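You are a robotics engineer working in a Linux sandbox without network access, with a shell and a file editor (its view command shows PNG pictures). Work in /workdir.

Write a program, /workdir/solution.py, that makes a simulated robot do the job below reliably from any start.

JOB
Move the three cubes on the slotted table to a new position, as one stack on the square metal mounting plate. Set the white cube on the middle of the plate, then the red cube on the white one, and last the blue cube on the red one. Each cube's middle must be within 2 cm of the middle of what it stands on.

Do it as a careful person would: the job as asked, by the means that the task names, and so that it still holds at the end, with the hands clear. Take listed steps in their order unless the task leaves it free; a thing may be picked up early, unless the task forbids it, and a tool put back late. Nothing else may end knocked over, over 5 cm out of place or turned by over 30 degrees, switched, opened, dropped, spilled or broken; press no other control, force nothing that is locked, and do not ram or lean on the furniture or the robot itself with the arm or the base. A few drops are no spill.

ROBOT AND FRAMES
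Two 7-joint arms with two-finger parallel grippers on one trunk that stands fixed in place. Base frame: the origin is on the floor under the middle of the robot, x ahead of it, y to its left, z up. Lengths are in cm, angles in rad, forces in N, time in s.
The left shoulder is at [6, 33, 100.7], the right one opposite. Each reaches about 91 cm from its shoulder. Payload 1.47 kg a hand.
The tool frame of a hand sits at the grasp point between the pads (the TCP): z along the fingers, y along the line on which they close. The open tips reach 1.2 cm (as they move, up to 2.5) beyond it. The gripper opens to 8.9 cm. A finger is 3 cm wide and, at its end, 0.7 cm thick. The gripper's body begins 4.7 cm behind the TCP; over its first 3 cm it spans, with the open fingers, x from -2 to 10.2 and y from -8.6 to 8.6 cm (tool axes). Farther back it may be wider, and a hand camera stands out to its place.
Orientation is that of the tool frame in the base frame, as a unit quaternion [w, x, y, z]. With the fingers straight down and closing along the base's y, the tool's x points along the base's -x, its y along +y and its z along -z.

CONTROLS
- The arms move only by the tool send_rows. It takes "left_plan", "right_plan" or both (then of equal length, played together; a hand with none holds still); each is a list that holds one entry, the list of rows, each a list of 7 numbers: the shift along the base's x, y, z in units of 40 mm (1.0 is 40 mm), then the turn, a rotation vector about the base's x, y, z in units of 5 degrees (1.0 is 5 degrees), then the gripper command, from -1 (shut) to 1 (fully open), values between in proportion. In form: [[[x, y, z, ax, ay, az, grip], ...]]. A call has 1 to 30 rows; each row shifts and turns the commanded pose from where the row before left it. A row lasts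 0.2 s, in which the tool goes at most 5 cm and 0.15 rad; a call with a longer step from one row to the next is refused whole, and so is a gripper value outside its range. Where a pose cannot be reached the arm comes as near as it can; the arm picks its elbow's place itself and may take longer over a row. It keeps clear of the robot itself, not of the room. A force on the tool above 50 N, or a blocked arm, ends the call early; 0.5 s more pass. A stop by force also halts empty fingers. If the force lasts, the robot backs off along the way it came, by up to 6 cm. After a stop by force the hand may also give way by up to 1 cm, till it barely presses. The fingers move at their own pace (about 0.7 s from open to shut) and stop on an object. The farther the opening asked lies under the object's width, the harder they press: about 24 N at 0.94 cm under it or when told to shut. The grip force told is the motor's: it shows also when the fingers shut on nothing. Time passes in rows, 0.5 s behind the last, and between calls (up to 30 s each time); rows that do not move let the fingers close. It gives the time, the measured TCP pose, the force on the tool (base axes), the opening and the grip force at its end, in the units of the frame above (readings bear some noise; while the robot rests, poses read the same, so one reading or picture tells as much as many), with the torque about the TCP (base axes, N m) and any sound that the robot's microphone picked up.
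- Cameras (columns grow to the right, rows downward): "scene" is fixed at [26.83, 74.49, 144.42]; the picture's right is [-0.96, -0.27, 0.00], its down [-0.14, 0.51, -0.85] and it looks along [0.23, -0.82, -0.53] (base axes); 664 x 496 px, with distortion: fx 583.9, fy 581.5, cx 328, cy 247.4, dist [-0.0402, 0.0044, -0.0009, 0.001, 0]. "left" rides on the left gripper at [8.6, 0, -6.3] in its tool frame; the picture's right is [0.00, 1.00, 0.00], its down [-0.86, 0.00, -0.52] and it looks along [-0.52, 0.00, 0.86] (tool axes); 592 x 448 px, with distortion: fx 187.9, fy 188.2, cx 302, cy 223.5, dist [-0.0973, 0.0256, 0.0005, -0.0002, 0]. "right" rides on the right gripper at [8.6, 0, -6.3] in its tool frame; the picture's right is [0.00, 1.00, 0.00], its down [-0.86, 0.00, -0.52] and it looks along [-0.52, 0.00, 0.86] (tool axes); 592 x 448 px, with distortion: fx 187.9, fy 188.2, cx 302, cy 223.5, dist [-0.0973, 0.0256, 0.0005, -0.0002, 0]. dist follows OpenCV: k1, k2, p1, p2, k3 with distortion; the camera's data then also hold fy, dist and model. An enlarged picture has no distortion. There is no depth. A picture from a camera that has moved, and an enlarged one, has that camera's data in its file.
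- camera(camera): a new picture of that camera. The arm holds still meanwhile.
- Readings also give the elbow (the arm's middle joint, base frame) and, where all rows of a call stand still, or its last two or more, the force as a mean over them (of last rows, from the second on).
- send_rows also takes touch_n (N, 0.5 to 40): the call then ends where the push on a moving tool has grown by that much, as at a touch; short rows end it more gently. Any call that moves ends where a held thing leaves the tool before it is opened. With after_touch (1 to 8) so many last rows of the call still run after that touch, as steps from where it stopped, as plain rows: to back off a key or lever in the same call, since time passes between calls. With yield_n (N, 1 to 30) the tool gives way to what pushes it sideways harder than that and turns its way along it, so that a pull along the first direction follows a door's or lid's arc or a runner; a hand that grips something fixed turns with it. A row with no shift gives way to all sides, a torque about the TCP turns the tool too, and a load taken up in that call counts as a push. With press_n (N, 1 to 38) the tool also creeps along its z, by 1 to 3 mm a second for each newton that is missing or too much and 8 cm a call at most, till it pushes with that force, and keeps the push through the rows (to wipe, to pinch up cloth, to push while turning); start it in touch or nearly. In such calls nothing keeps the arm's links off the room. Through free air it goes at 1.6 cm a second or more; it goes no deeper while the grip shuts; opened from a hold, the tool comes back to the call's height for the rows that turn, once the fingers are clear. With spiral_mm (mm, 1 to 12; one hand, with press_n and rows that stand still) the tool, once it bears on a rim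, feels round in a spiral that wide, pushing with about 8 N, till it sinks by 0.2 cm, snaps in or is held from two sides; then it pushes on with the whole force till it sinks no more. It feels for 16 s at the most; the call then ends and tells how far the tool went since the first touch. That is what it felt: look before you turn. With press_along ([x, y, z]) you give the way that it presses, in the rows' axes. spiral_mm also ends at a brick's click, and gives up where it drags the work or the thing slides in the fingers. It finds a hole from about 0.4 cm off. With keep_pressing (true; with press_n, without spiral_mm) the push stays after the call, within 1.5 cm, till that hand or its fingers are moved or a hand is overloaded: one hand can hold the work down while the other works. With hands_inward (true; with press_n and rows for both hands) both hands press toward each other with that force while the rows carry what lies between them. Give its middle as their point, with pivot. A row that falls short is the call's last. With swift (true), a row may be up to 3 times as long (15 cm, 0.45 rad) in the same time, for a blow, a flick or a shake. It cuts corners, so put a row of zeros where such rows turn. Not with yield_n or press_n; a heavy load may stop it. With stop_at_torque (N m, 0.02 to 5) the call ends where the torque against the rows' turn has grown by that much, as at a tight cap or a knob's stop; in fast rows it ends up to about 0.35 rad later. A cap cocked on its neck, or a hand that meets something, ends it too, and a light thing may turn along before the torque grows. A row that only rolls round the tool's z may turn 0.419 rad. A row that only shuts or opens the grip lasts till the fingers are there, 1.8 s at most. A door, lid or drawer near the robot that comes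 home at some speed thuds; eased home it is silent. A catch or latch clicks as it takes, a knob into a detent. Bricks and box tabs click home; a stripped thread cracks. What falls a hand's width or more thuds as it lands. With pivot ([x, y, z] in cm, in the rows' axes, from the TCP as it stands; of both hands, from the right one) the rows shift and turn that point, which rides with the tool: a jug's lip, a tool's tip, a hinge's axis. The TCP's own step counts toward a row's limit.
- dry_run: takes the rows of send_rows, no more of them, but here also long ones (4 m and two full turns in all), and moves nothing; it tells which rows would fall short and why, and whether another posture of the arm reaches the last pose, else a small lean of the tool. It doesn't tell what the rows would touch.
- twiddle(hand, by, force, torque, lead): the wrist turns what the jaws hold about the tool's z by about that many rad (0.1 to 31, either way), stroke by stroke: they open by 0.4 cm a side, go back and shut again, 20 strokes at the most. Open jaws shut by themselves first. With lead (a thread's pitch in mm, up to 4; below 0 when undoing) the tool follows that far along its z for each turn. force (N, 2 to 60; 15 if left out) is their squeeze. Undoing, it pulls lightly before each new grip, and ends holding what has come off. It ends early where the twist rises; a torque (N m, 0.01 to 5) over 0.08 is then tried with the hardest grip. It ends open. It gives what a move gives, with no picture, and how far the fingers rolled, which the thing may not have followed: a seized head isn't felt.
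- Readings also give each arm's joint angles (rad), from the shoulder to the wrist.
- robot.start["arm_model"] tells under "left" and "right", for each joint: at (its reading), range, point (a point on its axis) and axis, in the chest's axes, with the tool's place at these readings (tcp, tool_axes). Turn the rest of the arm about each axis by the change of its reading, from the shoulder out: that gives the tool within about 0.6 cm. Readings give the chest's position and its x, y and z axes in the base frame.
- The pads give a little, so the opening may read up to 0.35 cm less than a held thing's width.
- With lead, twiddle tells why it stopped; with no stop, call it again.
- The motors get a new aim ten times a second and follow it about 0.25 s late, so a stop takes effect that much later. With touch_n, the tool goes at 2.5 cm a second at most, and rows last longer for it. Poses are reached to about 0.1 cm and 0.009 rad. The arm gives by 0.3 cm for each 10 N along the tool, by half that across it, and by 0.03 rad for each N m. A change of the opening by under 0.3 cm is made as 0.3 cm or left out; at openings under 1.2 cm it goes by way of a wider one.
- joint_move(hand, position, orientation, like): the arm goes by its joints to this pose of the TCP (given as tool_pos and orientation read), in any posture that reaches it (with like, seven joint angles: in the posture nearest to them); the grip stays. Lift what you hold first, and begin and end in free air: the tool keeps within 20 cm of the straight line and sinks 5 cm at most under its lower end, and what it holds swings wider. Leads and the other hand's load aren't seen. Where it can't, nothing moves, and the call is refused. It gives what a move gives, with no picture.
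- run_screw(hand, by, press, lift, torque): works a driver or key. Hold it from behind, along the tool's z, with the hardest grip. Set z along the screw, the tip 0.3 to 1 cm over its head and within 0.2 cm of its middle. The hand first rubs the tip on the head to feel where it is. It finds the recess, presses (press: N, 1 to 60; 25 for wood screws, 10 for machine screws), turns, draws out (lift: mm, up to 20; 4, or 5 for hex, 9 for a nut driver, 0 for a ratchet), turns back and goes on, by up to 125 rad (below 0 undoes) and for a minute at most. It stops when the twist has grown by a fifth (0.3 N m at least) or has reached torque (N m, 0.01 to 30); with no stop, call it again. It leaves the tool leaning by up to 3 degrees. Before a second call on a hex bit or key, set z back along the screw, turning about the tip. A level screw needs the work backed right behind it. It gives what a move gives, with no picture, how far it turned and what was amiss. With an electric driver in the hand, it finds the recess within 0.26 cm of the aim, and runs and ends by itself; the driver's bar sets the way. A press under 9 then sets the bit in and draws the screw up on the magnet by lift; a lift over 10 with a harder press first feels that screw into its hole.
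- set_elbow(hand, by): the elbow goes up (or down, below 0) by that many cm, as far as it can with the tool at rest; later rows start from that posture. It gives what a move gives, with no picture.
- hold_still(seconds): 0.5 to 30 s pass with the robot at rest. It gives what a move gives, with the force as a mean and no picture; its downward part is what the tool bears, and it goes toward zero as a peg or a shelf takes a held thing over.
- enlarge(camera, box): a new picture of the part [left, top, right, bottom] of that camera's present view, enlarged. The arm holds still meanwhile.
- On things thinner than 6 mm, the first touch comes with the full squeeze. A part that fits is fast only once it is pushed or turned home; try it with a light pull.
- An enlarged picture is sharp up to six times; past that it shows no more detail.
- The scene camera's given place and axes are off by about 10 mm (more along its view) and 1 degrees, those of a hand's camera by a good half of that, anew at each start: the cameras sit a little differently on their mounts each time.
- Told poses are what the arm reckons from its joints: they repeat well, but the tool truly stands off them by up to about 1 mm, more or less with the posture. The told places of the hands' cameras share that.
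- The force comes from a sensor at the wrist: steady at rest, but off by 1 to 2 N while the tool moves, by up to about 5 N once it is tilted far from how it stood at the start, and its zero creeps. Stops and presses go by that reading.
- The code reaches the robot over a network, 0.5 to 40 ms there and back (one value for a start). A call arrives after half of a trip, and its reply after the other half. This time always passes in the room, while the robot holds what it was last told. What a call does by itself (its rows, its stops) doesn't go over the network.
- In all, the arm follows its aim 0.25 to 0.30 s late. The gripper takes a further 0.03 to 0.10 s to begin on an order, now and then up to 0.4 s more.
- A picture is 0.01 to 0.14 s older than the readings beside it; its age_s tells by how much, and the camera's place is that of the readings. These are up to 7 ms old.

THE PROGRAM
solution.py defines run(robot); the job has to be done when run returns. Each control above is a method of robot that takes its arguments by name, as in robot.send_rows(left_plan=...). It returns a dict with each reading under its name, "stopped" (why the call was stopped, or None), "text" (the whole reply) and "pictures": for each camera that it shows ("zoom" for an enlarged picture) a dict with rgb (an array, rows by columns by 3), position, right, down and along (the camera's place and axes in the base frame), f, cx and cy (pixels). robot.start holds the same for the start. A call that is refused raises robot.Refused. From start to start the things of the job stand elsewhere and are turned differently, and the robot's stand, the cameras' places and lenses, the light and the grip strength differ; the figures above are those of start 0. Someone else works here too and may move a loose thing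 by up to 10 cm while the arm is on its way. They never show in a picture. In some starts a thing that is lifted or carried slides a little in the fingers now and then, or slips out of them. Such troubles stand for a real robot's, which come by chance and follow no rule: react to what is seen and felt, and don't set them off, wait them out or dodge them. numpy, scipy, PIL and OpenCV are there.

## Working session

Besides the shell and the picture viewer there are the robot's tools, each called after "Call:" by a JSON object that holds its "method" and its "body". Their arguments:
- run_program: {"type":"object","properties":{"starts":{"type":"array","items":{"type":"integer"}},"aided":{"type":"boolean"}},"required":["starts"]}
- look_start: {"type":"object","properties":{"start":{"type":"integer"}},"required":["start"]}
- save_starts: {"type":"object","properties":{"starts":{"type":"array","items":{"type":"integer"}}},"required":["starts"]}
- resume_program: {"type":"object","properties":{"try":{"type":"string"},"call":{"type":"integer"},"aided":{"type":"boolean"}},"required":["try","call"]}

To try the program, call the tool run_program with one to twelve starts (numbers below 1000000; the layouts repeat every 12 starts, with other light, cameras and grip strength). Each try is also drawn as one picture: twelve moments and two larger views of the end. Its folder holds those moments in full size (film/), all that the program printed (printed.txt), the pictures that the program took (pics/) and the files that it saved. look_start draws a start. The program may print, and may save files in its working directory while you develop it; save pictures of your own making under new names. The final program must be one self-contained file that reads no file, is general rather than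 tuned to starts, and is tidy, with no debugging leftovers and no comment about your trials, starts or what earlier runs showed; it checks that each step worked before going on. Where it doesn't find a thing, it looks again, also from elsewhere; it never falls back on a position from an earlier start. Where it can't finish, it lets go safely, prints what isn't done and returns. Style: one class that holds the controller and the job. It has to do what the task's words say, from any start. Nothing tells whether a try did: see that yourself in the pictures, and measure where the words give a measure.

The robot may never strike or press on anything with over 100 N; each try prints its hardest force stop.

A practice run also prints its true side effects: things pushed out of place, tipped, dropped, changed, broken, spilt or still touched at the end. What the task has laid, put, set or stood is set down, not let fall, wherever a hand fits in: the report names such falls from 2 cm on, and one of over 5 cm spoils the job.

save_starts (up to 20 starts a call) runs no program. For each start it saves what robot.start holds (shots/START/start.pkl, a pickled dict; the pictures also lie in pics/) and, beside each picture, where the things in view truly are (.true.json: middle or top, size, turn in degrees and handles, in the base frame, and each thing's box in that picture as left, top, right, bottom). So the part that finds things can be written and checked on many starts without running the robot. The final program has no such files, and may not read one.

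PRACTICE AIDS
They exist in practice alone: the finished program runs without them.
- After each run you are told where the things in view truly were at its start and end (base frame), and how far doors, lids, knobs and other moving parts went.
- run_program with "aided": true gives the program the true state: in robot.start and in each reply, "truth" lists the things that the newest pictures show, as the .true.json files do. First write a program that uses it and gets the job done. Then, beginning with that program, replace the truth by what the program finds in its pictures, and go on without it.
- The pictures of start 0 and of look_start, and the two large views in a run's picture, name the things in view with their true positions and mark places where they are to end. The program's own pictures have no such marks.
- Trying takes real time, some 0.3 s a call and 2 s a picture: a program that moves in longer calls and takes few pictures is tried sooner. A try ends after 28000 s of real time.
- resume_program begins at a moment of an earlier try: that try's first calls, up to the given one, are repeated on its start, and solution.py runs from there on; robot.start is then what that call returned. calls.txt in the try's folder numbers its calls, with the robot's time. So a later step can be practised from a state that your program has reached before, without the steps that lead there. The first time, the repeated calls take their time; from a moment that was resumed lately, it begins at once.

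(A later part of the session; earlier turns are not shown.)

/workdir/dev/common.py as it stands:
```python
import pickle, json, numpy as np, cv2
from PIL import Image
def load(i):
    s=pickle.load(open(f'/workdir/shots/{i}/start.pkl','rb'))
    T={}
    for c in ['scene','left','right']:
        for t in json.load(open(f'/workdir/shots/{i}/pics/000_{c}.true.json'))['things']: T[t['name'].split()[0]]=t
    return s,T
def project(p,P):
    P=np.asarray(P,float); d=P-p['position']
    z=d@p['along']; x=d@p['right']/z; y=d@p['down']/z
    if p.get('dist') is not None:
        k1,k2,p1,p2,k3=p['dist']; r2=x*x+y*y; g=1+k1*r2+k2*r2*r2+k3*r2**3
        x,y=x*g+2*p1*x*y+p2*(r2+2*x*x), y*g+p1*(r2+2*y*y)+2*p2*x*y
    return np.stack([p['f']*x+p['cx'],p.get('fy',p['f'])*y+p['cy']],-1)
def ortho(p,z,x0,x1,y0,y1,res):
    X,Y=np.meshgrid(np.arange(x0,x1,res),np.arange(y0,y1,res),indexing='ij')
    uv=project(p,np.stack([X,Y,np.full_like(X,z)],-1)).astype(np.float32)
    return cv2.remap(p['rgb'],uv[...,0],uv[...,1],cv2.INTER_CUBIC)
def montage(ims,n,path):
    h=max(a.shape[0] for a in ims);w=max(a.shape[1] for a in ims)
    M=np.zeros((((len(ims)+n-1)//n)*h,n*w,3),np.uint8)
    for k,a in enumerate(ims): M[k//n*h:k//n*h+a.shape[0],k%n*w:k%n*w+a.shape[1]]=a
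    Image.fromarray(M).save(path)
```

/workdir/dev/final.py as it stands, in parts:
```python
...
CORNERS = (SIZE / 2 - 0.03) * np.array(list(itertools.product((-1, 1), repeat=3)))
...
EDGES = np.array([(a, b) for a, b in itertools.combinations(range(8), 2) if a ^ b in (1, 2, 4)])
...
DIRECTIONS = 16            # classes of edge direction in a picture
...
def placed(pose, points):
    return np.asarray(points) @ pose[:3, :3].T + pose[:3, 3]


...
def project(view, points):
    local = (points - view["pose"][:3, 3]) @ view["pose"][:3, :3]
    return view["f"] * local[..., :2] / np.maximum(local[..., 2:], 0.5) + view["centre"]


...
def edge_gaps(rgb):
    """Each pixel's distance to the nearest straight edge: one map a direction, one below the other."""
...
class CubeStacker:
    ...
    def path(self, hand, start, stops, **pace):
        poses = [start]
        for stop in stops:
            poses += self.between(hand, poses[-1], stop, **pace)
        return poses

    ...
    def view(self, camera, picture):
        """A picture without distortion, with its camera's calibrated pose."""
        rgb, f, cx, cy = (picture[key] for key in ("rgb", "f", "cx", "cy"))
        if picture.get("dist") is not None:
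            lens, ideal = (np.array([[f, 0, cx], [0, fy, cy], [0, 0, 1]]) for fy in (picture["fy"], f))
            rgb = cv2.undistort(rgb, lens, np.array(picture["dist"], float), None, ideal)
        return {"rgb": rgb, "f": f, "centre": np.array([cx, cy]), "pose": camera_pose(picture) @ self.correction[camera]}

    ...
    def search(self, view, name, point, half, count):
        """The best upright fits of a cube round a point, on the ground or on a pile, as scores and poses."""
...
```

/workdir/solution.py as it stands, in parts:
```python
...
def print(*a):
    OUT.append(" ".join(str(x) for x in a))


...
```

```bash
cd /workdir; cat runs/006_start0/out.txt | cut -c1-200; echo; cat runs/006_start505/out.txt | cut -c1-200
```

```text
 #3 t=14.2 aim left [61.4 25.4 85. ] (np.float64(37.599999999999994), 0, 30) True [54.03, 26.26, 113.02] twist 0
    holes 5
 #6 t=17.8 aim left [61.05 25.28 87.27] (22, -75, 0) True [61.13, 24.53, 101.1] twist -74
    holes 5
 #9 t=21.2 aim left [61.05 25.28 87.27] (22, 0, 35) True [55.01, 26.04, 99.5] twist 0
    holes 5
 #12 t=24.7 aim left [61.05 25.28 87.27] (22, 75, 0) True [61.54, 26.06, 100.93] twist 74
    holes 5
  plate [-0.45  0.48  0.77] -> [-0.07 -0.01 -0.05] [ 0.32 -0.55  0.81]
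 #16 t=32.2 aim right [61.43 24.79 86.45] (28, 0, 50) True [52.81, 15.95, 101.36] twist 0
    holes 5
 #19 t=34.6 aim right [61.43 24.79 86.45] (30, -60, 30) True [55.05, 22.76, 106.62] twist -32
    holes 5
  plate [-0.07 -0.01 -0.05] -> [-0.06 -0.02 -0.06] [ 0.02 -0.2  -0.21]
#20 t=34.6 survey
 #22 t=37.8 aim right [ 54.   -16.    84.94] (34, 0, 25) True [51.45, -17.03, 110.07] twist 0
   #24 measure survey/scan right red ok off 0.3 [0.96, 0.4, 0.96] [] err [ 0.16 -0.09 -0.12] yaw -0.4 tilt 0.0/0
   #25 measure survey/scan right white NO off 24.8 [0.46, 0.48, 0.46, 0.35, 0.46] [0.68] 
   #26 measure survey/scan right white NO off 23.3 [0.63, 0.42, 0.5, 0.41, 0.51] [0.72] 
   #27 measure survey/scan right white NO off 22.4 [0.46, 0.45, 0.43, 0.43, 0.45] [0.68] 
 #29 t=43.4 aim right [54.    5.   84.94] (34, 0, 25) True [52.08, 3.22, 110.14] twist 0
   #31 measure survey/scan right white NO off 32.1 [0.43, 0.44, 0.46, 0.48, 0.45] [0.53] 
   #32 measure survey/scan right white NO off 33.7 [0.58, 0.45, 0.46, 0.39, 0.58] [0.73] 
   #33 measure survey/scan right white NO off 33.8 [0.51, 0.48, 0.43, 0.37, 0.47] [0.72] 
   #34 measure survey/scan right blue ok off 0.4 [0.9, 0.26, 0.38, 0.9] [] err [-0.   -0.29  0.01] yaw -0.2 tilt 0.0/0
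 #36 t=49.4 aim right [ 34.   -16.    84.94] (34, 0, 25) True [31.7, -17.44, 110.01] twist 0
   #38 measure survey/scan right white NO off 42.8 [0.58, 0.48, 0.23, 0.35, 0.52] [0.76] 
   #39 measure survey/scan right white NO off 43.6 [0.41, 0.34, 0.34, 0.35, 0.41] [0.53] 
   #40 measure survey/scan right white NO off 44.4 [0.31, 0.36, 0.49, 0.43, 0.43] [0.71] 
 #42 t=55.0 aim right [ 74.   -16.    84.94] (34, 0, 25) True [71.36, -16.8, 110.25] twist 0
   #44 measure survey/scan right white ok off 0.2 [0.99, 0.48, 0.32, 0.25, 1.0] [] err [ 0.05 -0.16  0.13] yaw -0.2 tilt 0.0/0
#46 t=57.6 approach white right lean 20 twist -8 relay [ 77.65 -14.26  88.33]
   #47 measure pick_up/scan right white ok off 0.2 [0.97, 0.4, 0.54, 0.35, 0.97] [] err [-0.02 -0.06  0.05] yaw -0.0 tilt 0.0/0
   #48 measure pick_up/scan right blue ok off 0.3 [0.87, 0.87] [] err [-0.01 -0.02 -0.17] yaw -0.1 tilt 0.0/0
   #51 measure pick_up right white ok off 0.1 [0.74, 0.32, 0.38, 0.47, 0.74] [0.74] err [-0.1 -0.  -0.1] yaw -0.5 tilt 0.0/0
   #54 load white ok [0.87, 0.87] [-0.35 -0.05  0.74] err [-0.14  0.03 -0.13] yaw -0.8 tilt 0.2/0
   #57 measure check_place/scan right red ok off 0.2 [0.95, 0.96] [] err [ 0.12  0.01 -0.26] yaw -0.6 tilt 0.0/0
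   #59 load white ok [0.97, 0.97] [-0.31 -0.12  0.76] err [-0.01  0.08 -0.14] yaw -0.5 tilt 1.4/0
   #62 load white ok [0.98, 0.99] [-0.27 -0.1   0.77] err [ 0.06  0.13 -0.19] yaw -0.4 tilt 0.1/1
   #65 measure put_down right white ok off 0.2 [0.94, 0.31, 0.37, 0.32, 0.95] [] err [ 0.11  0.07 -0.06] yaw -0.6 tilt 0.1/0
#68 t=86.5 approach white left lean 0 twist -1 direct [38.01 -8.03 88.14]
   #69 measure pick_up/scan left white ok off 0.1 [0.97, 0.33, 0.24, 0.47, 0.98] [] err [ 0.08  0.03 -0.05] yaw -0.6 tilt 0.1/0
   #70 measure pick_up/scan left red ok off 0.3 [0.95, 0.33, 0.95] [] err [-0.01 -0.1  -0.05] yaw -0.2 tilt 0.0/0
   #73 measure pick_up left white ok off 0.1 [0.89, 0.86] [] err [-0.01  0.1  -0.04] yaw -0.7 tilt 0.0/0
   #76 load white ok [0.99, 0.99] [-0.1   0.04  0.7 ] err [-0.02 -0.   -0.07] yaw 0.1 tilt 0.7/1
   #80 load white ok [0.93, 0.93] [-0.18  0.04  0.7 ] err [-0.08  0.01 -0.08] yaw -0.5 tilt 1.6/1
   #83 load white ok [0.89, 0.89] [-0.15  0.06  0.67] err [-0.07 -0.01  0.02] yaw 0.0 tilt 0.9/1
   #86 measure put_down left white ok off 0.1 [0.9, 0.29, 0.51, 0.35, 0.91] [] err [-0.04  0.01 -0.04] yaw -0.6 tilt 0.9/0
#88 t=110.5 approach red left lean 0 twist 20 direct [47.79  1.5  88.15]
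   #89 measure pick_up/scan left red ok off 0.1 [0.96, 0.96] [] err [-0.03  0.   -0.07] yaw -0.4 tilt 0.0/0
   #92 measure pick_up left red ok off 0.1 [0.85, 0.26, 0.32, 0.26, 0.85] [] err [-0.04  0.02 -0.05] yaw -0.8 tilt 0.0/0
   #95 load red ok [0.99, 0.99] [0.01 0.04 0.62] err [-0.11 -0.03 -0.03] yaw 0.0 tilt 1.4/1
   #98 measure check_place left white ok off 0.1 [1.0, 0.7, 0.37, 0.3, 1.0] [] err [-0.03 -0.04  0.02] yaw -0.5 tilt 0.0/0
   #100 load red ok [0.99, 0.98] [0.01 0.04 0.62] err [-0.04 -0.06 -0.01] yaw -0.4 tilt 0.2/1
   #103 load red ok [0.94, 0.94] [-0.04  0.02  0.65] err [-0.09 -0.04 -0.02] yaw -0.2 tilt 0.2/1
   #106 measure put_down left red ok off 0.1 [0.94, 0.41, 0.69, 0.43, 0.93] [] err [ 0.   -0.08 -0.  ] yaw -0.8 tilt 0.0/0
#109 t=136.4 approach blue left lean 30 twist 2 direct [76.89 -2.12 88.03]
   #110 measure pick_up/scan left blue ok off 0.2 [0.92, 0.19, 0.93] [] err [-0.02 -0.01 -0.06] yaw -0.1 tilt 0.0/0
   #113 measure pick_up left blue ok off 0.1 [0.94, 0.94] [] err [-0.06 -0.01 -0.06] yaw -0.1 tilt 0.0/0
   #116 load blue ok [0.97, 0.97] [-0.43  0.04  0.55] err [-0.09  0.   -0.11] yaw -0.7 tilt 1.5/0
   #119 measure check_place left red ok off 0.1 [1.0, 0.48, 0.48, 1.0] [] err [-0.08 -0.11  0.05] yaw -0.5 tilt 0.0/0
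   #121 load blue ok [0.95, 0.95] [-0.43  0.04  0.56] err [-0.09 -0.03 -0.12] yaw -0.2 tilt 1.0/1
   #124 load blue ok [0.97, 0.97] [-0.43  0.03  0.57] err [-0.08 -0.05 -0.12] yaw -0.6 tilt 0.2/0
   #127 measure put_down left blue ok off 0.2 [0.93, 0.4, 0.37, 0.52, 0.93] [] err [-0.06 -0.06 -0.1 ] yaw -0.3 tilt 0.2/0
#128 t=158.6 survey
 #130 t=162.4 aim left [61.44 24.78 93.94] (26, -90.0, -10) True [60.57, 19.27, 110.65] twist -84
   #131 measure survey/scan left blue ok off 0.1 [0.92, 0.43, 0.45, 0.36, 0.91] [] err [-0.01 -0.09 -0.03] yaw -1.1 tilt 0.0/0
   #132 measure survey/scan left red ok off 0.1 [0.39, 0.28, 0.93] [] err [-0.01 -0.12  0.03] yaw -0.8 tilt 0.0/0
   #133 measure survey/scan left white ok off 0.1 [0.5, 0.27, 0.37, 0.31, 0.71] [0.72] err [-0.03 -0.1   0.1 ] yaw -0.9 tilt 0.0/0
The stack stands. Off the middle of what they stand on: white 0.1 cm, red 0.0 cm, blue 0.1 cm
time 167.8 cpu 25 calls 134

 #3 t=14.0 aim left [58.4 19.  85. ] (np.float64(38.59), 0, 30) True [51.35, 21.07, 113.89] twist 0
    holes 5
 #6 t=17.4 aim left [61.49 19.54 86.81] (22, -75, 0) True [61.49, 18.59, 100.52] twist -75
    holes 5
 #9 t=20.9 aim left [61.49 19.54 86.81] (22, 0, 35) True [55.48, 21.03, 99.09] twist 0
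    holes 5
 #12 t=24.4 aim left [61.49 19.54 86.81] (22, 75, 0) True [61.87, 20.28, 100.54] twist 74
    holes 5
  plate [-0.01 -0.36  0.31] -> [-0.06  0.04 -0.04] [-0.48  0.03  0.27]
 #16 t=33.5 aim right [61.44 19.94 86.46] (28, 0, 50) True [52.46, 11.44, 101.33] twist 0
    holes 5
 #19 t=37.0 aim right [61.44 19.94 86.46] (30, -60, 30) True [54.69, 20.14, 106.71] twist -49
    holes 5
  plate [-0.06  0.04 -0.04] -> [-0.07  0.03 -0.04] [-0.11  0.06 -0.13]
#20 t=37.0 survey
 #22 t=40.2 aim right [ 54.   -16.    84.96] (34, 0, 25) True [51.36, -16.8, 110.1] twist 0
   #24 measure survey/scan right white ok off 0.1 [0.96, 0.33, 0.43, 0.29, 0.96] [] err [-0.03  0.04  0.04] yaw 0.8 tilt 0.0/0
   #25 measure survey/scan right red NO off 0.2 [0.58, 0.32, 0.58] [0.55] 
 #27 t=44.6 aim right [54.    5.   84.96] (34, 0, 25) True [51.87, 3.3, 110.13] twist 0
   #29 measure survey/scan right blue ok off 0.3 [0.91, 0.27, 0.91] [] err [-0.    0.09 -0.26] yaw 0.1 tilt 0.0/0
   #30 measure survey/scan right red ok off 0.3 [0.95, 0.38, 0.95] [] err [ 0.05 -0.07  0.01] yaw 0.4 tilt 0.0/0
#32 t=49.2 approach white right lean 30 twist -30 direct [ 51.47 -27.66  88.24]
   #33 measure pick_up/scan right white ok off 0.1 [0.98, 0.58, 0.64, 0.51, 0.98] [] err [-0.06 -0.    0.06] yaw 0.7 tilt 0.0/0
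   #36 measure pick_up right white ok off 0.1 [0.96, 0.36, 0.24, 0.56, 0.96] [] err [-0.06 -0.   -0.04] yaw 0.7 tilt 0.0/0
   #39 load white ok [0.9, 0.92] [-0.43  0.01  0.63] err [-0.05 -0.06 -0.06] yaw 0.0 tilt 0.4/0
   #43 load white ok [0.91, 0.91] [-0.41 -0.03  0.67] err [ 0.06 -0.   -0.05] yaw 0.3 tilt 0.4/0
   #46 load white ok [0.84, 0.84] [-0.45 -0.04  0.65] err [ 0.04 -0.03 -0.08] yaw 0.4 tilt 0.1/0
   #49 measure put_down right white ok off 0.1 [0.99, 0.57, 0.45, 0.49, 0.99] [] err [ 0.05 -0.03 -0.02] yaw 0.6 tilt 0.1/0
#52 t=79.5 approach red left lean 0 twist 3 direct [39.15 -7.87 88.21]
   #53 measure pick_up/scan left red ok off 0.1 [0.97, 0.97] [] err [ 0.02 -0.02  0.02] yaw 0.2 tilt 0.0/0
   #56 measure pick_up left red ok off 0.0 [0.9, 0.29, 0.9] [] err [ 0.01 -0.03 -0.07] yaw 0.2 tilt 0.0/0
   #59 load red ok [0.99, 0.99] [0.01 0.02 0.83] err [-0.   -0.01 -0.05] yaw 0.2 tilt 0.9/1
   #62 measure check_place left white ok off 0.1 [1.0, 0.51, 0.86, 0.37, 1.0] [] err [0.02 0.11 0.12] yaw 0.5 tilt 0.0/0
   #64 load red ok [0.97, 0.97] [0.03 0.01 0.83] err [-0.05 -0.   -0.06] yaw 0.8 tilt 0.7/1
   #67 load red ok [0.95, 0.86] [0.05 0.01 0.81] err [ 0.04  0.04 -0.07] yaw 0.5 tilt 0.6/1
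   #70 measure put_down left red ok off 0.1 [0.92, 0.41, 0.18, 0.25, 0.88] [] err [-0.03  0.05 -0.  ] yaw 0.1 tilt 0.0/0
#73 t=104.6 approach blue left lean 20 twist -40 direct [71.6   2.29 87.94]
   #74 measure pick_up/scan left blue ok off 0.3 [0.95, 0.96] [] err [0.   0.05 0.06] yaw -0.1 tilt 0.0/0
   #77 measure pick_up left blue ok off 0.1 [0.88, 0.25, 0.88] [] err [-0.07  0.17 -0.11] yaw 0.3 tilt 0.0/0
   #80 load blue ok [0.93, 0.89] [-0.43  0.06  0.8 ] err [-0.09  0.17 -0.08] yaw 0.4 tilt 1.2/0
   #83 measure check_place left red ok off 0.1 [0.99, 0.51, 0.52, 0.5, 1.0] [] err [-0.08  0.11  0.19] yaw 0.0 tilt 0.0/0
   #85 load blue ok [0.93, 0.93] [-0.41 -0.02  0.83] err [-0.03  0.02 -0.09] yaw 0.3 tilt 1.8/1
   #88 load blue ok [0.93, 0.93] [-0.44 -0.    0.85] err [-0.12  0.   -0.08] yaw 0.5 tilt 0.9/1
   #91 measure put_down left blue ok off 0.1 [0.91, 0.4, 0.41, 0.43, 0.93] [] err [ 0.01 -0.01 -0.03] yaw -0.1 tilt 0.9/0
#91 t=127.6 survey
 #93 t=131.8 aim left [61.43 19.93 93.96] (26, -90.0, -10) True [60.23, 14.46, 110.61] twist -84
   #94 measure survey/scan left blue ok off 0.0 [0.88, 0.39, 0.43, 0.36, 0.84] [] err [-0.03  0.02 -0.04] yaw -0.3 tilt 0.0/0
   #95 measure survey/scan left red ok off 0.2 [0.39, 0.51, 0.77, 0.83] [] err [-0.1  -0.04  0.4 ] yaw -0.7 tilt 0.0/0
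   #96 measure survey/scan left white ok off 0.2 [0.49, 0.34, 0.28, 0.87] [] err [0.04 0.03 0.24] yaw -0.3 tilt 0.0/0
The stack stands. Off the middle of what they stand on: white 0.1 cm, red 0.1 cm, blue 0.2 cm
time 137.2 cpu 15 calls 97
```

View /workdir/runs/006_start0/film.png

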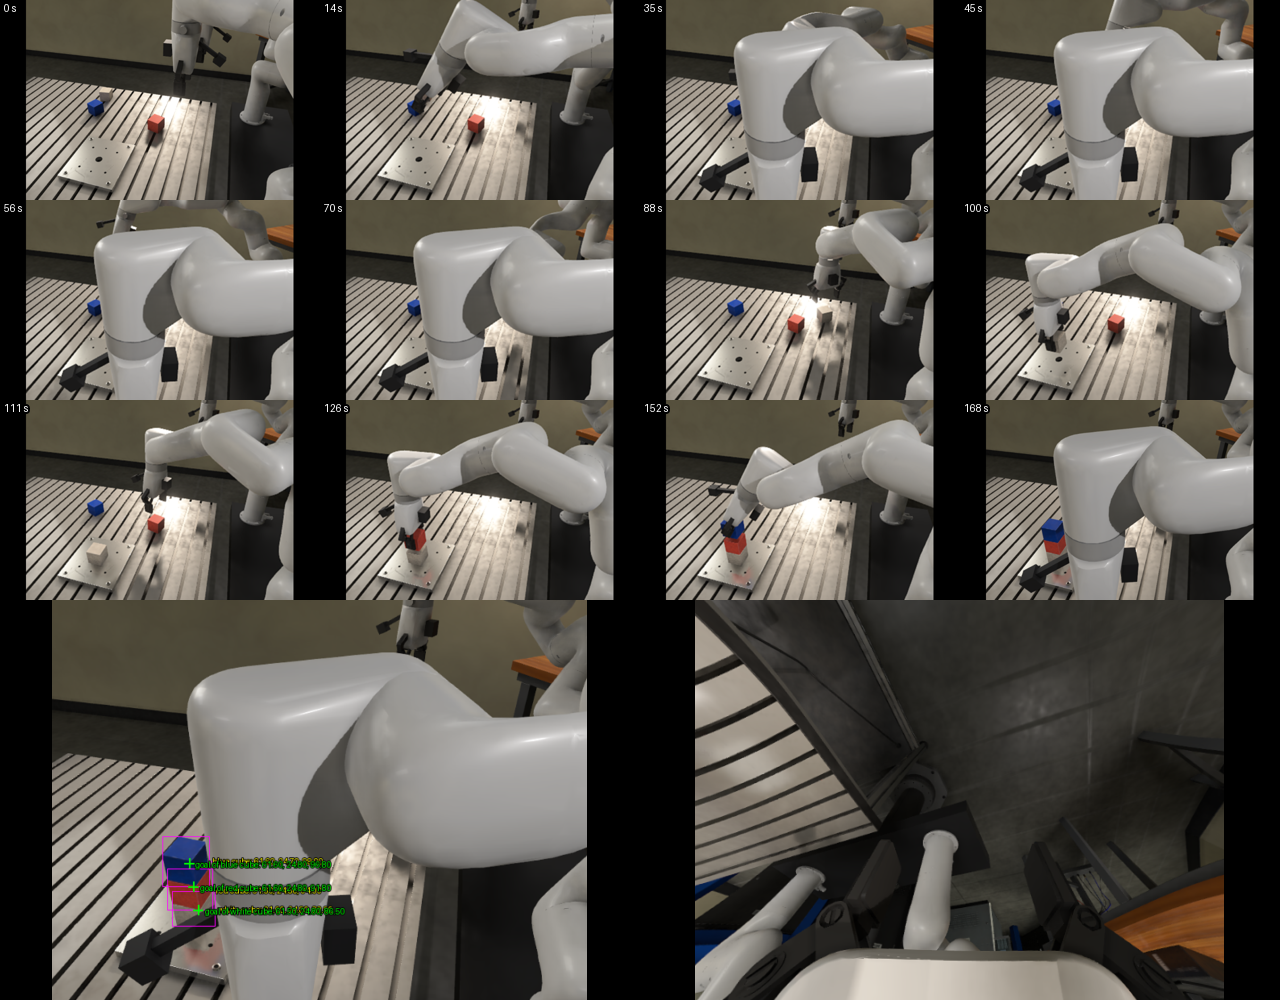

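Call:
{"method": "run_program", "body": {"starts": [13,15,16,17,18,19,20,21,22,23,26,36], "aided": true}}

```text
start 13: the program ran to its end; ended at 164 s after 131 calls; force stops 0; side effects: none; picture: runs/007_start13/film.png
truly, at the start (base frame, cm): white cube middle [51.5, -27.7, 87.5], turned 66.0 degrees; mounting plate top [61.5, 19.9, 86.5], turned 90.0 degrees; red cube middle [39.1, -7.8, 87.5], turned 132.0 degrees; blue cube middle [71.6, 2.2, 87.5], turned -65.0 degrees
truly, at the end (base frame, cm): white cube middle [61.5, 19.9, 89.0], turned 180.0 degrees; mounting plate top [61.5, 19.9, 86.5], turned 90.0 degrees; red cube middle [61.6, 19.9, 94.0], turned -180.0 degrees; blue cube middle [61.6, 19.9, 99.0], turned 1.0 degrees
Setback: there is no way to set the white cube down
The stack stands. Off the middle of what they stand on: white 0.1 cm, red 0.0 cm, blue 0.2 cm
time 163.6 cpu 23 calls 131

start 15: the program ran to its end; ended at 143 s after 98 calls; force stops 0; side effects: none; picture: runs/007_start15/film.png
truly, at the start (base frame, cm): white cube middle [58.2, -8.7, 87.5], turned 0.0 degrees; mounting plate top [56.5, 24.9, 86.5], turned 90.0 degrees; red cube middle [73.7, -6.9, 87.5], turned 108.0 degrees; blue cube middle [35.0, -16.5, 87.5], turned 159.0 degrees
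truly, at the end (base frame, cm): white cube middle [56.5, 24.8, 89.0], turned 0.0 degrees; mounting plate top [56.5, 24.9, 86.5], turned 90.0 degrees; red cube middle [56.4, 24.8, 94.0], turned -179.0 degrees; blue cube middle [56.4, 24.7, 99.0], turned -179.0 degrees
The stack stands. Off the middle of what they stand on: white 0.2 cm, red 0.2 cm, blue 0.1 cm
time 142.7 cpu 16 calls 98

start 16: the program ran to its end; ended at 138 s after 97 calls; force stops 0; side effects: none; picture: runs/007_start16/film.png
truly, at the start (base frame, cm): white cube middle [58.7, -25.6, 87.5], turned -67.0 degrees; mounting plate top [56.5, 19.9, 86.5], turned 90.0 degrees; red cube middle [59.8, -6.2, 87.5], turned -93.0 degrees; blue cube middle [61.0, -14.0, 87.5], turned -55.0 degrees
truly, at the end (base frame, cm): white cube middle [56.4, 19.9, 89.0], turned 0.0 degrees; mounting plate top [56.5, 19.9, 86.5], turned 90.0 degrees; red cube middle [56.5, 19.9, 94.0], turned 0.0 degrees; blue cube middle [56.5, 19.8, 99.0], turned 0.0 degrees
The stack stands. Off the middle of what they stand on: white 0.1 cm, red 0.2 cm, blue 0.1 cm
time 137.9 cpu 17 calls 97

start 17: the program ran to its end; ended at 168 s after 124 calls; force stops 0; side effects: none; picture: runs/007_start17/film.png
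truly, at the start (base frame, cm): white cube middle [64.0, -21.5, 87.5], turned 31.0 degrees; mounting plate top [61.5, 24.9, 86.5], turned 90.0 degrees; red cube middle [47.7, -21.9, 87.5], turned -119.0 degrees; blue cube middle [78.7, -11.8, 87.5], turned -54.0 degrees
truly, at the end (base frame, cm): white cube middle [61.4, 24.9, 89.0], turned 89.0 degrees; mounting plate top [61.5, 24.9, 86.5], turned 90.0 degrees; red cube middle [61.5, 24.9, 94.0], turned -91.0 degrees; blue cube middle [61.5, 24.9, 99.0], turned -1.0 degrees
The stack stands. Off the middle of what they stand on: white 0.1 cm, red 0.3 cm, blue 0.3 cm
time 167.5 cpu 19 calls 124

start 18: the program ran to its end; ended at 199 s after 152 calls; force stops 0; side effects: none; picture: runs/007_start18/film.png
truly, at the start (base frame, cm): white cube middle [83.8, -9.3, 87.5], turned 37.0 degrees; mounting plate top [66.5, 24.8, 86.5], turned 90.0 degrees; red cube middle [51.1, 4.9, 87.5], turned 136.0 degrees; blue cube middle [62.7, -22.9, 87.5], turned 169.0 degrees
truly, at the end (base frame, cm): white cube middle [66.5, 24.8, 89.0], turned 0.0 degrees; mounting plate top [66.5, 24.8, 86.5], turned 90.0 degrees; red cube middle [66.5, 24.6, 94.0], turned -180.0 degrees; blue cube middle [66.5, 24.5, 99.0], turned -90.0 degrees
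The stack stands. Off the middle of what they stand on: white 0.2 cm, red 0.1 cm, blue 0.1 cm
time 198.5 cpu 28 calls 152

start 19: the program ran to its end; ended at 129 s after 95 calls; force stops 0; side effects: none; picture: runs/007_start19/film.png
truly, at the start (base frame, cm): white cube middle [58.3, -4.6, 87.5], turned -149.0 degrees; mounting plate top [61.5, 24.9, 86.5], turned 90.0 degrees; red cube middle [41.2, 7.5, 87.5], turned -113.0 degrees; blue cube middle [56.1, -14.7, 87.5], turned -51.0 degrees
truly, at the end (base frame, cm): white cube middle [61.5, 24.9, 89.0], turned -90.0 degrees; mounting plate top [61.5, 24.9, 86.5], turned 90.0 degrees; red cube middle [61.5, 24.9, 94.0], turned -90.0 degrees; blue cube middle [61.5, 24.9, 99.0], turned 0.0 degrees
The stack stands. Off the middle of what they stand on: white 0.2 cm, red 0.2 cm, blue 0.0 cm
time 129.1 cpu 16 calls 95

start 20: the program ran to its end; ended at 140 s after 106 calls; force stops 0; side effects: none; picture: runs/007_start20/film.png
truly, at the start (base frame, cm): white cube middle [49.9, -3.2, 87.5], turned -16.0 degrees; mounting plate top [61.5, 24.8, 86.5], turned 90.0 degrees; red cube middle [73.9, -2.7, 87.5], turned 39.0 degrees; blue cube middle [53.3, -19.5, 87.5], turned 5.0 degrees
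truly, at the end (base frame, cm): white cube middle [61.5, 24.9, 89.0], turned 0.0 degrees; mounting plate top [61.5, 24.8, 86.5], turned 90.0 degrees; red cube middle [61.3, 24.9, 94.0], turned 89.0 degrees; blue cube middle [61.3, 24.9, 99.0], turned 89.0 degrees
The stack stands. Off the middle of what they stand on: white 0.1 cm, red 0.1 cm, blue 0.2 cm
time 139.9 cpu 19 calls 106

start 21: the program ran to its end; ended at 133 s after 99 calls; force stops 0; side effects: none; picture: runs/007_start21/film.png
truly, at the start (base frame, cm): white cube middle [48.4, -12.3, 87.5], turned -77.0 degrees; mounting plate top [56.5, 19.9, 86.5], turned 90.0 degrees; red cube middle [47.7, 4.3, 87.5], turned 16.0 degrees; blue cube middle [57.5, -9.9, 87.5], turned 154.0 degrees
truly, at the end (base frame, cm): white cube middle [56.4, 19.8, 89.0], turned -90.0 degrees; mounting plate top [56.5, 19.9, 86.5], turned 90.0 degrees; red cube middle [56.5, 19.7, 94.0], turned 90.0 degrees; blue cube middle [56.6, 19.7, 99.0], turned 179.0 degrees
The stack stands. Off the middle of what they stand on: white 0.1 cm, red 0.1 cm, blue 0.1 cm
time 133.1 cpu 17 calls 99

start 22: the program ran to its end; ended at 130 s after 100 calls; force stops 0; side effects: none; picture: runs/007_start22/film.png
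truly, at the start (base frame, cm): white cube middle [46.6, -10.1, 87.5], turned -93.0 degrees; mounting plate top [56.5, 24.9, 86.5], turned 90.0 degrees; red cube middle [63.7, 0.4, 87.5], turned 117.0 degrees; blue cube middle [31.3, -8.1, 87.5], turned -133.0 degrees
truly, at the end (base frame, cm): white cube middle [56.5, 24.8, 89.0], turned -90.0 degrees; mounting plate top [56.5, 24.9, 86.5], turned 90.0 degrees; red cube middle [56.4, 24.8, 94.0], turned -180.0 degrees; blue cube middle [56.5, 24.7, 99.0], turned -90.0 degrees
The stack stands. Off the middle of what they stand on: white 0.1 cm, red 0.0 cm, blue 0.0 cm
time 130.1 cpu 17 calls 100

start 23: the program ran to its end; ended at 279 s after 241 calls; force stops 0; side effects: none; picture: runs/007_start23/film.png
truly, at the start (base frame, cm): white cube middle [78.1, -25.8, 87.5], turned 94.0 degrees; mounting plate top [56.5, 19.9, 86.5], turned 90.0 degrees; red cube middle [33.5, 2.7, 87.5], turned -91.0 degrees; blue cube middle [41.7, -1.4, 87.5], turned -89.0 degrees
truly, at the end (base frame, cm): white cube middle [78.1, -25.8, 87.5], turned 94.0 degrees; mounting plate top [56.5, 19.9, 86.5], turned 90.0 degrees; red cube middle [33.5, 2.7, 87.5], turned -91.0 degrees; blue cube middle [41.7, -1.4, 87.5], turned -89.0 degrees
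Setback: the white cube is not where it was
Setback: the white cube is not where it was
Setback: the white cube is not where it was
Setback: the white cube is not where it was
Setback: the white cube is not where it was
Setback: the white cube is not where it was
Setback: the white cube is not where it was
Setback: the white cube is not where it was
Setback: the white cube is not where it was
Setback: the white cube is not where it was
Not done: these cubes are not in their places: white, red, blue
time 278.8 cpu 71 calls 241

start 26: the program ran to its end; ended at 158 s after 125 calls; force stops 0; side effects: none; picture: runs/007_start26/film.png
truly, at the start (base frame, cm): white cube middle [67.2, -22.8, 87.5], turned -106.0 degrees; mounting plate top [66.5, 24.9, 86.5], turned 90.0 degrees; red cube middle [81.3, 11.1, 87.5], turned 155.0 degrees; blue cube middle [43.7, 0.8, 87.5], turned 105.0 degrees
truly, at the end (base frame, cm): white cube middle [66.5, 24.9, 89.0], turned 0.0 degrees; mounting plate top [66.5, 24.9, 86.5], turned 90.0 degrees; red cube middle [66.6, 24.9, 94.0], turned -179.0 degrees; blue cube middle [66.6, 24.9, 99.0], turned 180.0 degrees
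The stack stands. Off the middle of what they stand on: white 0.1 cm, red 0.0 cm, blue 0.2 cm
time 158.2 cpu 19 calls 125

start 36: the program ran to its end; ended at 162 s after 135 calls; force stops 0; side effects: none; picture: runs/007_start36/film.png
truly, at the start (base frame, cm): white cube middle [77.6, -14.1, 87.5], turned -173.0 degrees; mounting plate top [61.5, 24.9, 86.5], turned 90.0 degrees; red cube middle [47.8, 1.6, 87.5], turned 73.0 degrees; blue cube middle [76.9, -2.1, 87.5], turned 156.0 degrees
truly, at the end (base frame, cm): white cube middle [61.5, 24.9, 89.0], turned 180.0 degrees; mounting plate top [61.5, 24.9, 86.5], turned 90.0 degrees; red cube middle [61.5, 24.9, 94.0], turned 90.0 degrees; blue cube middle [61.5, 24.8, 99.0], turned 180.0 degrees
The stack stands. Off the middle of what they stand on: white 0.0 cm, red 0.0 cm, blue 0.0 cm
time 162.4 cpu 24 calls 135
```

```bash
cd /workdir; sed -n 14,50p runs/007_start23/out.txt | cut -c1-200; echo; grep -n -B6 -A12 Setback runs/007_start13/out.txt | cut -c1-220
cat > dev/show.py <<'E'
import sys,pickle; sys.path.insert(0,'/workdir/dev')
from final import *
from common import montage
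def draw(view, poses, edges=False):
    im = view["rgb"].copy()
    if edges:
        g=edge_gaps(view['rgb']).reshape(DIRECTIONS,*im.shape[:2]).min(0); im[g==0]=(255,255,0)
    for p, c in zip(poses, [(0, 255, 0), (255, 0, 255), (0, 255, 255)]):
        px = project(view, placed(p, CORNERS))
        for a, b in EDGES: cv2.line(im, tuple(np.int32(px[a] * 16)), tuple(np.int32(px[b] * 16)), c, 1, cv2.LINE_AA, 4)
    return im
if __name__=='__main__':
    ims=[]
    for a in sys.argv[1:]:
        r,n=a.split(':'); L=pickle.load(open(f'/workdir/runs/{r}/log.pkl','rb'))
        e=[e for e in L if e['n']==int(n)][0]
        ims+= [e['view']['rgb'],draw(e['view'],[e['guess']] if 'guess' in e else [],True)]
    montage(ims,4 if len(ims)>2 else 2,'/workdir/pics/t.png')
E
python - <<'E'
import glob,re,collections,numpy as np
S=collections.defaultdict(list)
for f in glob.glob('/workdir/runs/00[67]_*/out.txt'):
    for l in open(f):
        m=re.search(r'#(\d+) measure (\S+) (\w+) (\w+) (ok|NO) off (\S+) \[(.*?)\] \[(.*?)\]',l)
        if m:
            sc=max(map(float,m[7].split(','))); true=float(m[6])<2
            S[m[2],m[4],true].append((sc,f.split('/')[-2]+':'+m[1]))
            if m[8] and not true: S['tilt',m[4],true].append((float(m[8]),f.split('/')[-2]+':'+m[1]))
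        m=re.search(r'#(\d+) load (\w+) (ok|NO) \[(.*?)\]',l)
        if m: S['load',m[2],True].append((max(map(float,m[4].split(','))),f.split('/')[-2]+':'+m[1]))
for k in sorted(S):
    v=sorted(S[k],reverse=not k[2]); print(k,len(v),'med',v[len(v)//2][0],v[:4])
E
```

```text
  plate [-0.07  0.07 -0.23] -> [-0.06  0.06 -0.23] [0.03 0.08 0.76]
#20 t=34.0 survey
 #22 t=37.0 aim right [ 54.   -16.    84.77] (34, 0, 25) True [51.51, -16.86, 109.97] twist 0
   #24 measure survey/scan right blue ok off 0.4 [0.87, 0.26, 0.79, 0.27, 0.87] [] err [-0.23  0.05 -0.36] yaw 0.5 tilt 0.0/0
   #25 measure survey/scan right white NO off 36.1 [0.41, 0.42, 0.32, 0.27, 0.39] [0.63] 
   #26 measure survey/scan right white NO off 18.7 [0.45, 0.4, 0.28, 0.15, 0.39] [0.66] 
   #27 measure survey/scan right white NO off 40.2 [0.14, 0.39, 0.51, 0.34, 0.37] [0.65] 
   #28 measure survey/scan right red ok off 0.2 [0.9, 0.33, 0.91] [] err [-0.08 -0.11 -0.12] yaw 1.2 tilt 0.0/0
 #30 t=41.6 aim right [54.    5.   84.77] (34, 0, 25) True [51.81, 3.4, 110.02] twist 0
   #32 measure survey/scan right white ok off 40.0 [0.69, 0.48, 0.7, 0.53, 0.72] [0.74] err [-23.09  32.95  -0.15] yaw -3.8 tilt 0.0/0
#35 t=50.6 approach white left lean 0 twist 28 direct [55.01  7.15 88.05]
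   #36 measure pick_up/scan left white ok off 40.2 [0.41, 0.18, 0.47, 0.25, 0.38] [0.8] err [-19.35  31.16  10.15] yaw -2.4 tilt 38.9/0
#41 t=56.2 approach white left lean 1 twist 26 direct [59.19  5.31 98.19]
   #42 measure pick_up/scan left white NO off 38.1 [0.44, 0.43, 0.39, 0.28, 0.57] [0.62] 
   #44 measure pick_up/scan left white NO off 34.5 [0.51, 0.43, 0.38, 0.26, 0.47] [0.61] 
   #45 measure pick_up/scan left white NO off 39.1 [0.43, 0.37, 0.43, 0.3, 0.43] [0.59] 
   #46 measure pick_up/scan left white NO off 39.2 [0.41, 0.36, 0.44, 0.42, 0.46] [0.57] 
   #47 measure pick_up/scan left blue ok off 0.3 [0.84, 0.36, 0.83, 0.84, 0.84] [] err [-0.19  0.11 -0.22] yaw -0.7 tilt 0.0/0
Setback: the white cube is not where it was
#47 t=56.2 survey
 #50 t=66.2 aim right [34.    5.   84.77] (34, 0, 25) True [32.24, 2.99, 109.83] twist 0
   #52 measure survey/scan right white ok off 56.4 [0.68, 0.51, 0.47, 0.36, 0.68] [0.7] err [-43.65  34.27   9.58] yaw -4.7 tilt 0.0/0
   #53 measure survey/scan right red ok off 0.2 [0.91, 0.71, 0.91, 0.26, 0.91] [] err [-0.05 -0.04 -0.19] yaw -0.1 tilt 0.0/0
   #54 measure survey/scan right blue ok off 0.3 [0.87, 0.43, 0.33, 0.36, 0.87] [] err [-0.02 -0.04 -0.5 ] yaw -0.1 tilt 0.0/0
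#57 t=76.5 approach white left lean 0 twist 40 direct [34.45  8.47 97.78]
   #58 measure pick_up/scan left white NO off 56.3 [0.41, 0.4, 0.29, 0.36, 0.22] [0.5] 
   #60 measure pick_up/scan left white NO off 48.8 [0.43, 0.33, 0.28, 0.2, 0.5] [0.54] 
   #61 measure pick_up/scan left white NO off 41.1 [0.46, 0.25, 0.23, 0.28, 0.47] [0.5] 
   #62 measure pick_up/scan left white NO off 56.8 [0.5, 0.43, 0.42, 0.3, 0.5] [0.55] 
   #63 measure pick_up/scan left red ok off 0.2 [0.88, 0.47, 0.88, 0.88] [] err [-0.03  0.13 -0.18] yaw 0.1 tilt 0.0/0
   #64 measure pick_up/scan left blue ok off 0.5 [0.92, 0.23, 0.37, 0.92] [] err [-0.04  0.16 -0.31] yaw -0.0 tilt 0.0/0
Setback: the white cube is not where it was
#64 t=76.5 survey
 #67 t=87.1 aim right [34.    5.   84.77] (34, 0, 25) True [32.2, 2.9, 109.95] twist 0
   #68 measure survey/scan right white NO off 56.3 [0.68, 0.53, 0.46, 0.49, 0.68] [0.69] 
   #70 measure survey/scan right white ok off 56.3 [0.68, 0.41, 0.46, 0.49, 0.68] [0.69] err [-43.67  34.24   9.59] yaw -4.7 tilt 0.0/0
   #71 measure survey/scan right red ok off 0.2 [0.93, 0.73, 0.26, 0.91, 0.93] [] err [-0.06 -0.04 -0.17] yaw 0.1 tilt 0.0/0

20-   #29 measure survey/scan right blue ok off 0.4 [0.9, 0.27, 0.9] [] err [-0.01 -0.11 -0.32] yaw 0.0 tilt 0.0/0
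21-   #30 measure survey/scan right red ok off 0.5 [0.95, 0.39, 0.95] [] err [-0.03 -0.24 -0.3 ] yaw 0.4 tilt 0.0/0
22-#32 t=44.9 approach white right lean 30 twist -30 direct [ 51.47 -27.85  87.99]
23-   #33 measure pick_up/scan right white ok off 0.3 [0.99, 0.69, 0.59, 0.42, 0.99] [] err [-0.05 -0.1  -0.21] yaw 0.9 tilt 0.0/0
24-   #36 measure pick_up right white ok off 0.2 [0.95, 0.35, 0.28, 0.47, 0.95] [] err [-0.06 -0.07 -0.25] yaw 0.8 tilt 0.0/0
25-   #39 load white ok [0.88, 0.88] [-0.38  0.17  0.55] err [-0.09 -0.05 -0.27] yaw 0.4 tilt 2.1/0
26:Setback: there is no way to set the white cube down
27-   #41 load white ok [0.88, 0.88] [-0.33  0.14  0.55] err [-0.01 -0.06 -0.26] yaw 0.0 tilt 0.9/0
28-   #44 measure check_place/scan right red NO off 0.4 [0.06] [0.13] 
29-   #47 load white ok [0.93, 0.93] [-0.45  0.12  0.5 ] err [-0.02 -0.07 -0.38] yaw 0.6 tilt 0.9/1
30-   #50 load white ok [0.88, 0.88] [-0.45  0.14  0.53] err [-0.02 -0.06 -0.43] yaw 0.7 tilt 0.4/0
31-   #53 measure put_down right white ok off 0.4 [0.92, 0.34, 0.45, 0.3, 0.93] [] err [ 0.01 -0.08 -0.31] yaw 1.0 tilt 0.4/0
32-#53 t=68.7 survey
33- #55 t=71.1 aim right [74.    5.   84.82] (34, 0, 25) True [67.83, 1.5, 109.03] twist 0
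34-   #57 measure survey/scan right white NO off 21.9 [0.48, 0.39, 0.41, 0.51, 0.47] [0.7] 
35-   #58 measure survey/scan right white NO off 18.0 [0.53, 0.49, 0.35, 0.38, 0.53] [0.69] 
36-   #59 measure survey/scan right white NO off 20.1 [0.52, 0.39, 0.44, 0.43, 0.4] [0.7] 
37-   #60 measure survey/scan right blue ok off 0.3 [0.92, 0.2, 0.94] [] err [-0.04 -0.06 -0.55] yaw 0.1 tilt 0.0/0
38- #62 t=75.6 aim right [54.    5.   84.82] (34, 0, 25) True [51.83, 3.32, 110.04] twist 0
('check_place', 'red', True) 13 med 1.0 [(0.94, '007_start22:86'), (0.96, '007_start36:120'), (0.97, '007_start15:84'), (0.97, '007_start18:138')]
('check_place', 'white', True) 13 med 1.0 [(0.9, '007_start15:63'), (0.96, '007_start13:97'), (0.98, '007_start20:63'), (0.99, '007_start26:90')]
('check_place/scan', 'blue', True) 1 med 0.84 [(0.84, '007_start26:48')]
('check_place/scan', 'red', True) 5 med 0.88 [(0.06, '007_start13:44'), (0.84, '007_start18:56'), (0.88, '007_start21:43'), (0.94, '007_start36:57')]
('load', 'blue', True) 45 med 0.95 [(0.89, '007_start26:116'), (0.9, '007_start18:122'), (0.92, '007_start21:90'), (0.93, '006_start505:80')]
('load', 'red', True) 39 med 0.96 [(0.89, '007_start13:102'), (0.9, '007_start20:65'), (0.92, '007_start13:99'), (0.92, '007_start19:64')]
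('load', 'white', True) 55 med 0.88 [(0.67, '007_start15:40'), (0.75, '007_start21:45'), (0.77, '007_start15:47'), (0.77, '007_start22:48')]
('pick_up', 'blue', True) 15 med 0.91 [(0.82, '007_start21:79'), (0.87, '007_start13:111'), (0.88, '006_start505:77'), (0.88, '007_start18:112')]
('pick_up', 'red', True) 13 med 0.89 [(0.77, '007_start16:56'), (0.85, '006_start0:92'), (0.85, '007_start36:93'), (0.87, '007_start13:91')]
('pick_up', 'white', True) 18 med 0.85 [(0.69, '007_start21:36'), (0.72, '007_start15:37'), (0.74, '006_start0:51'), (0.74, '007_start13:72')]
('pick_up/scan', 'blue', True) 35 med 0.91 [(0.43, '007_start23:115'), (0.78, '007_start23:165'), (0.83, '007_start20:35'), (0.84, '007_start23:47')]
('pick_up/scan', 'red', True) 25 med 0.94 [(0.68, '007_start16:31'), (0.71, '007_start13:69'), (0.87, '007_start21:31'), (0.88, '007_start23:199')]
('pick_up/scan', 'white', False) 43 med 0.49 [(0.66, '007_start23:162'), (0.64, '007_start23:113'), (0.62, '007_start23:163'), (0.58, '007_start23:198')]
('pick_up/scan', 'white', True) 18 med 0.96 [(0.94, '007_start19:31'), (0.94, '007_start21:33'), (0.94, '007_start26:60'), (0.94, '007_start36:70')]
('put_down', 'blue', True) 15 med 0.92 [(0.86, '007_start17:118'), (0.88, '007_start21:93'), (0.88, '007_start22:94'), (0.88, '007_start36:128')]
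('put_down', 'red', True) 13 med 0.92 [(0.87, '007_start18:105'), (0.91, '007_start20:71'), (0.91, '007_start21:72'), (0.92, '006_start505:70')]
('put_down', 'white', True) 18 med 0.92 [(0.82, '007_start13:85'), (0.83, '007_start26:78'), (0.87, '007_start15:50'), (0.87, '007_start18:64')]
('survey/scan', 'blue', True) 37 med 0.9 [(0.8, '007_start18:24'), (0.82, '007_start20:96'), (0.85, '007_start23:92'), (0.86, '007_start23:174')]
('survey/scan', 'red', True) 39 med 0.92 [(0.48, '007_start13:25'), (0.58, '006_start505:25'), (0.76, '007_start23:120'), (0.83, '006_start505:95')]
('survey/scan', 'white', False) 68 med 0.55 [(0.73, '007_start23:119'), (0.72, '007_start23:32'), (0.71, '007_start23:150'), (0.71, '007_start23:106')]
('survey/scan', 'white', True) 28 med 0.91 [(0.65, '007_start20:98'), (0.71, '006_start0:133'), (0.74, '007_start22:99'), (0.75, '007_start19:94')]
('tilt', 'white', False) 111 med 0.68 [(0.81, '007_start23:154'), (0.8, '007_start23:36'), (0.79, '007_start23:125'), (0.77, '007_start23:110')]
```

```bash
cd /workdir; python dev/show.py 007_start23:119 007_start23:32 007_start23:150 007_start23:36 007_start21:36 007_start15:37 007_start20:98 006_start0:133
```

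```text
(no output)
```

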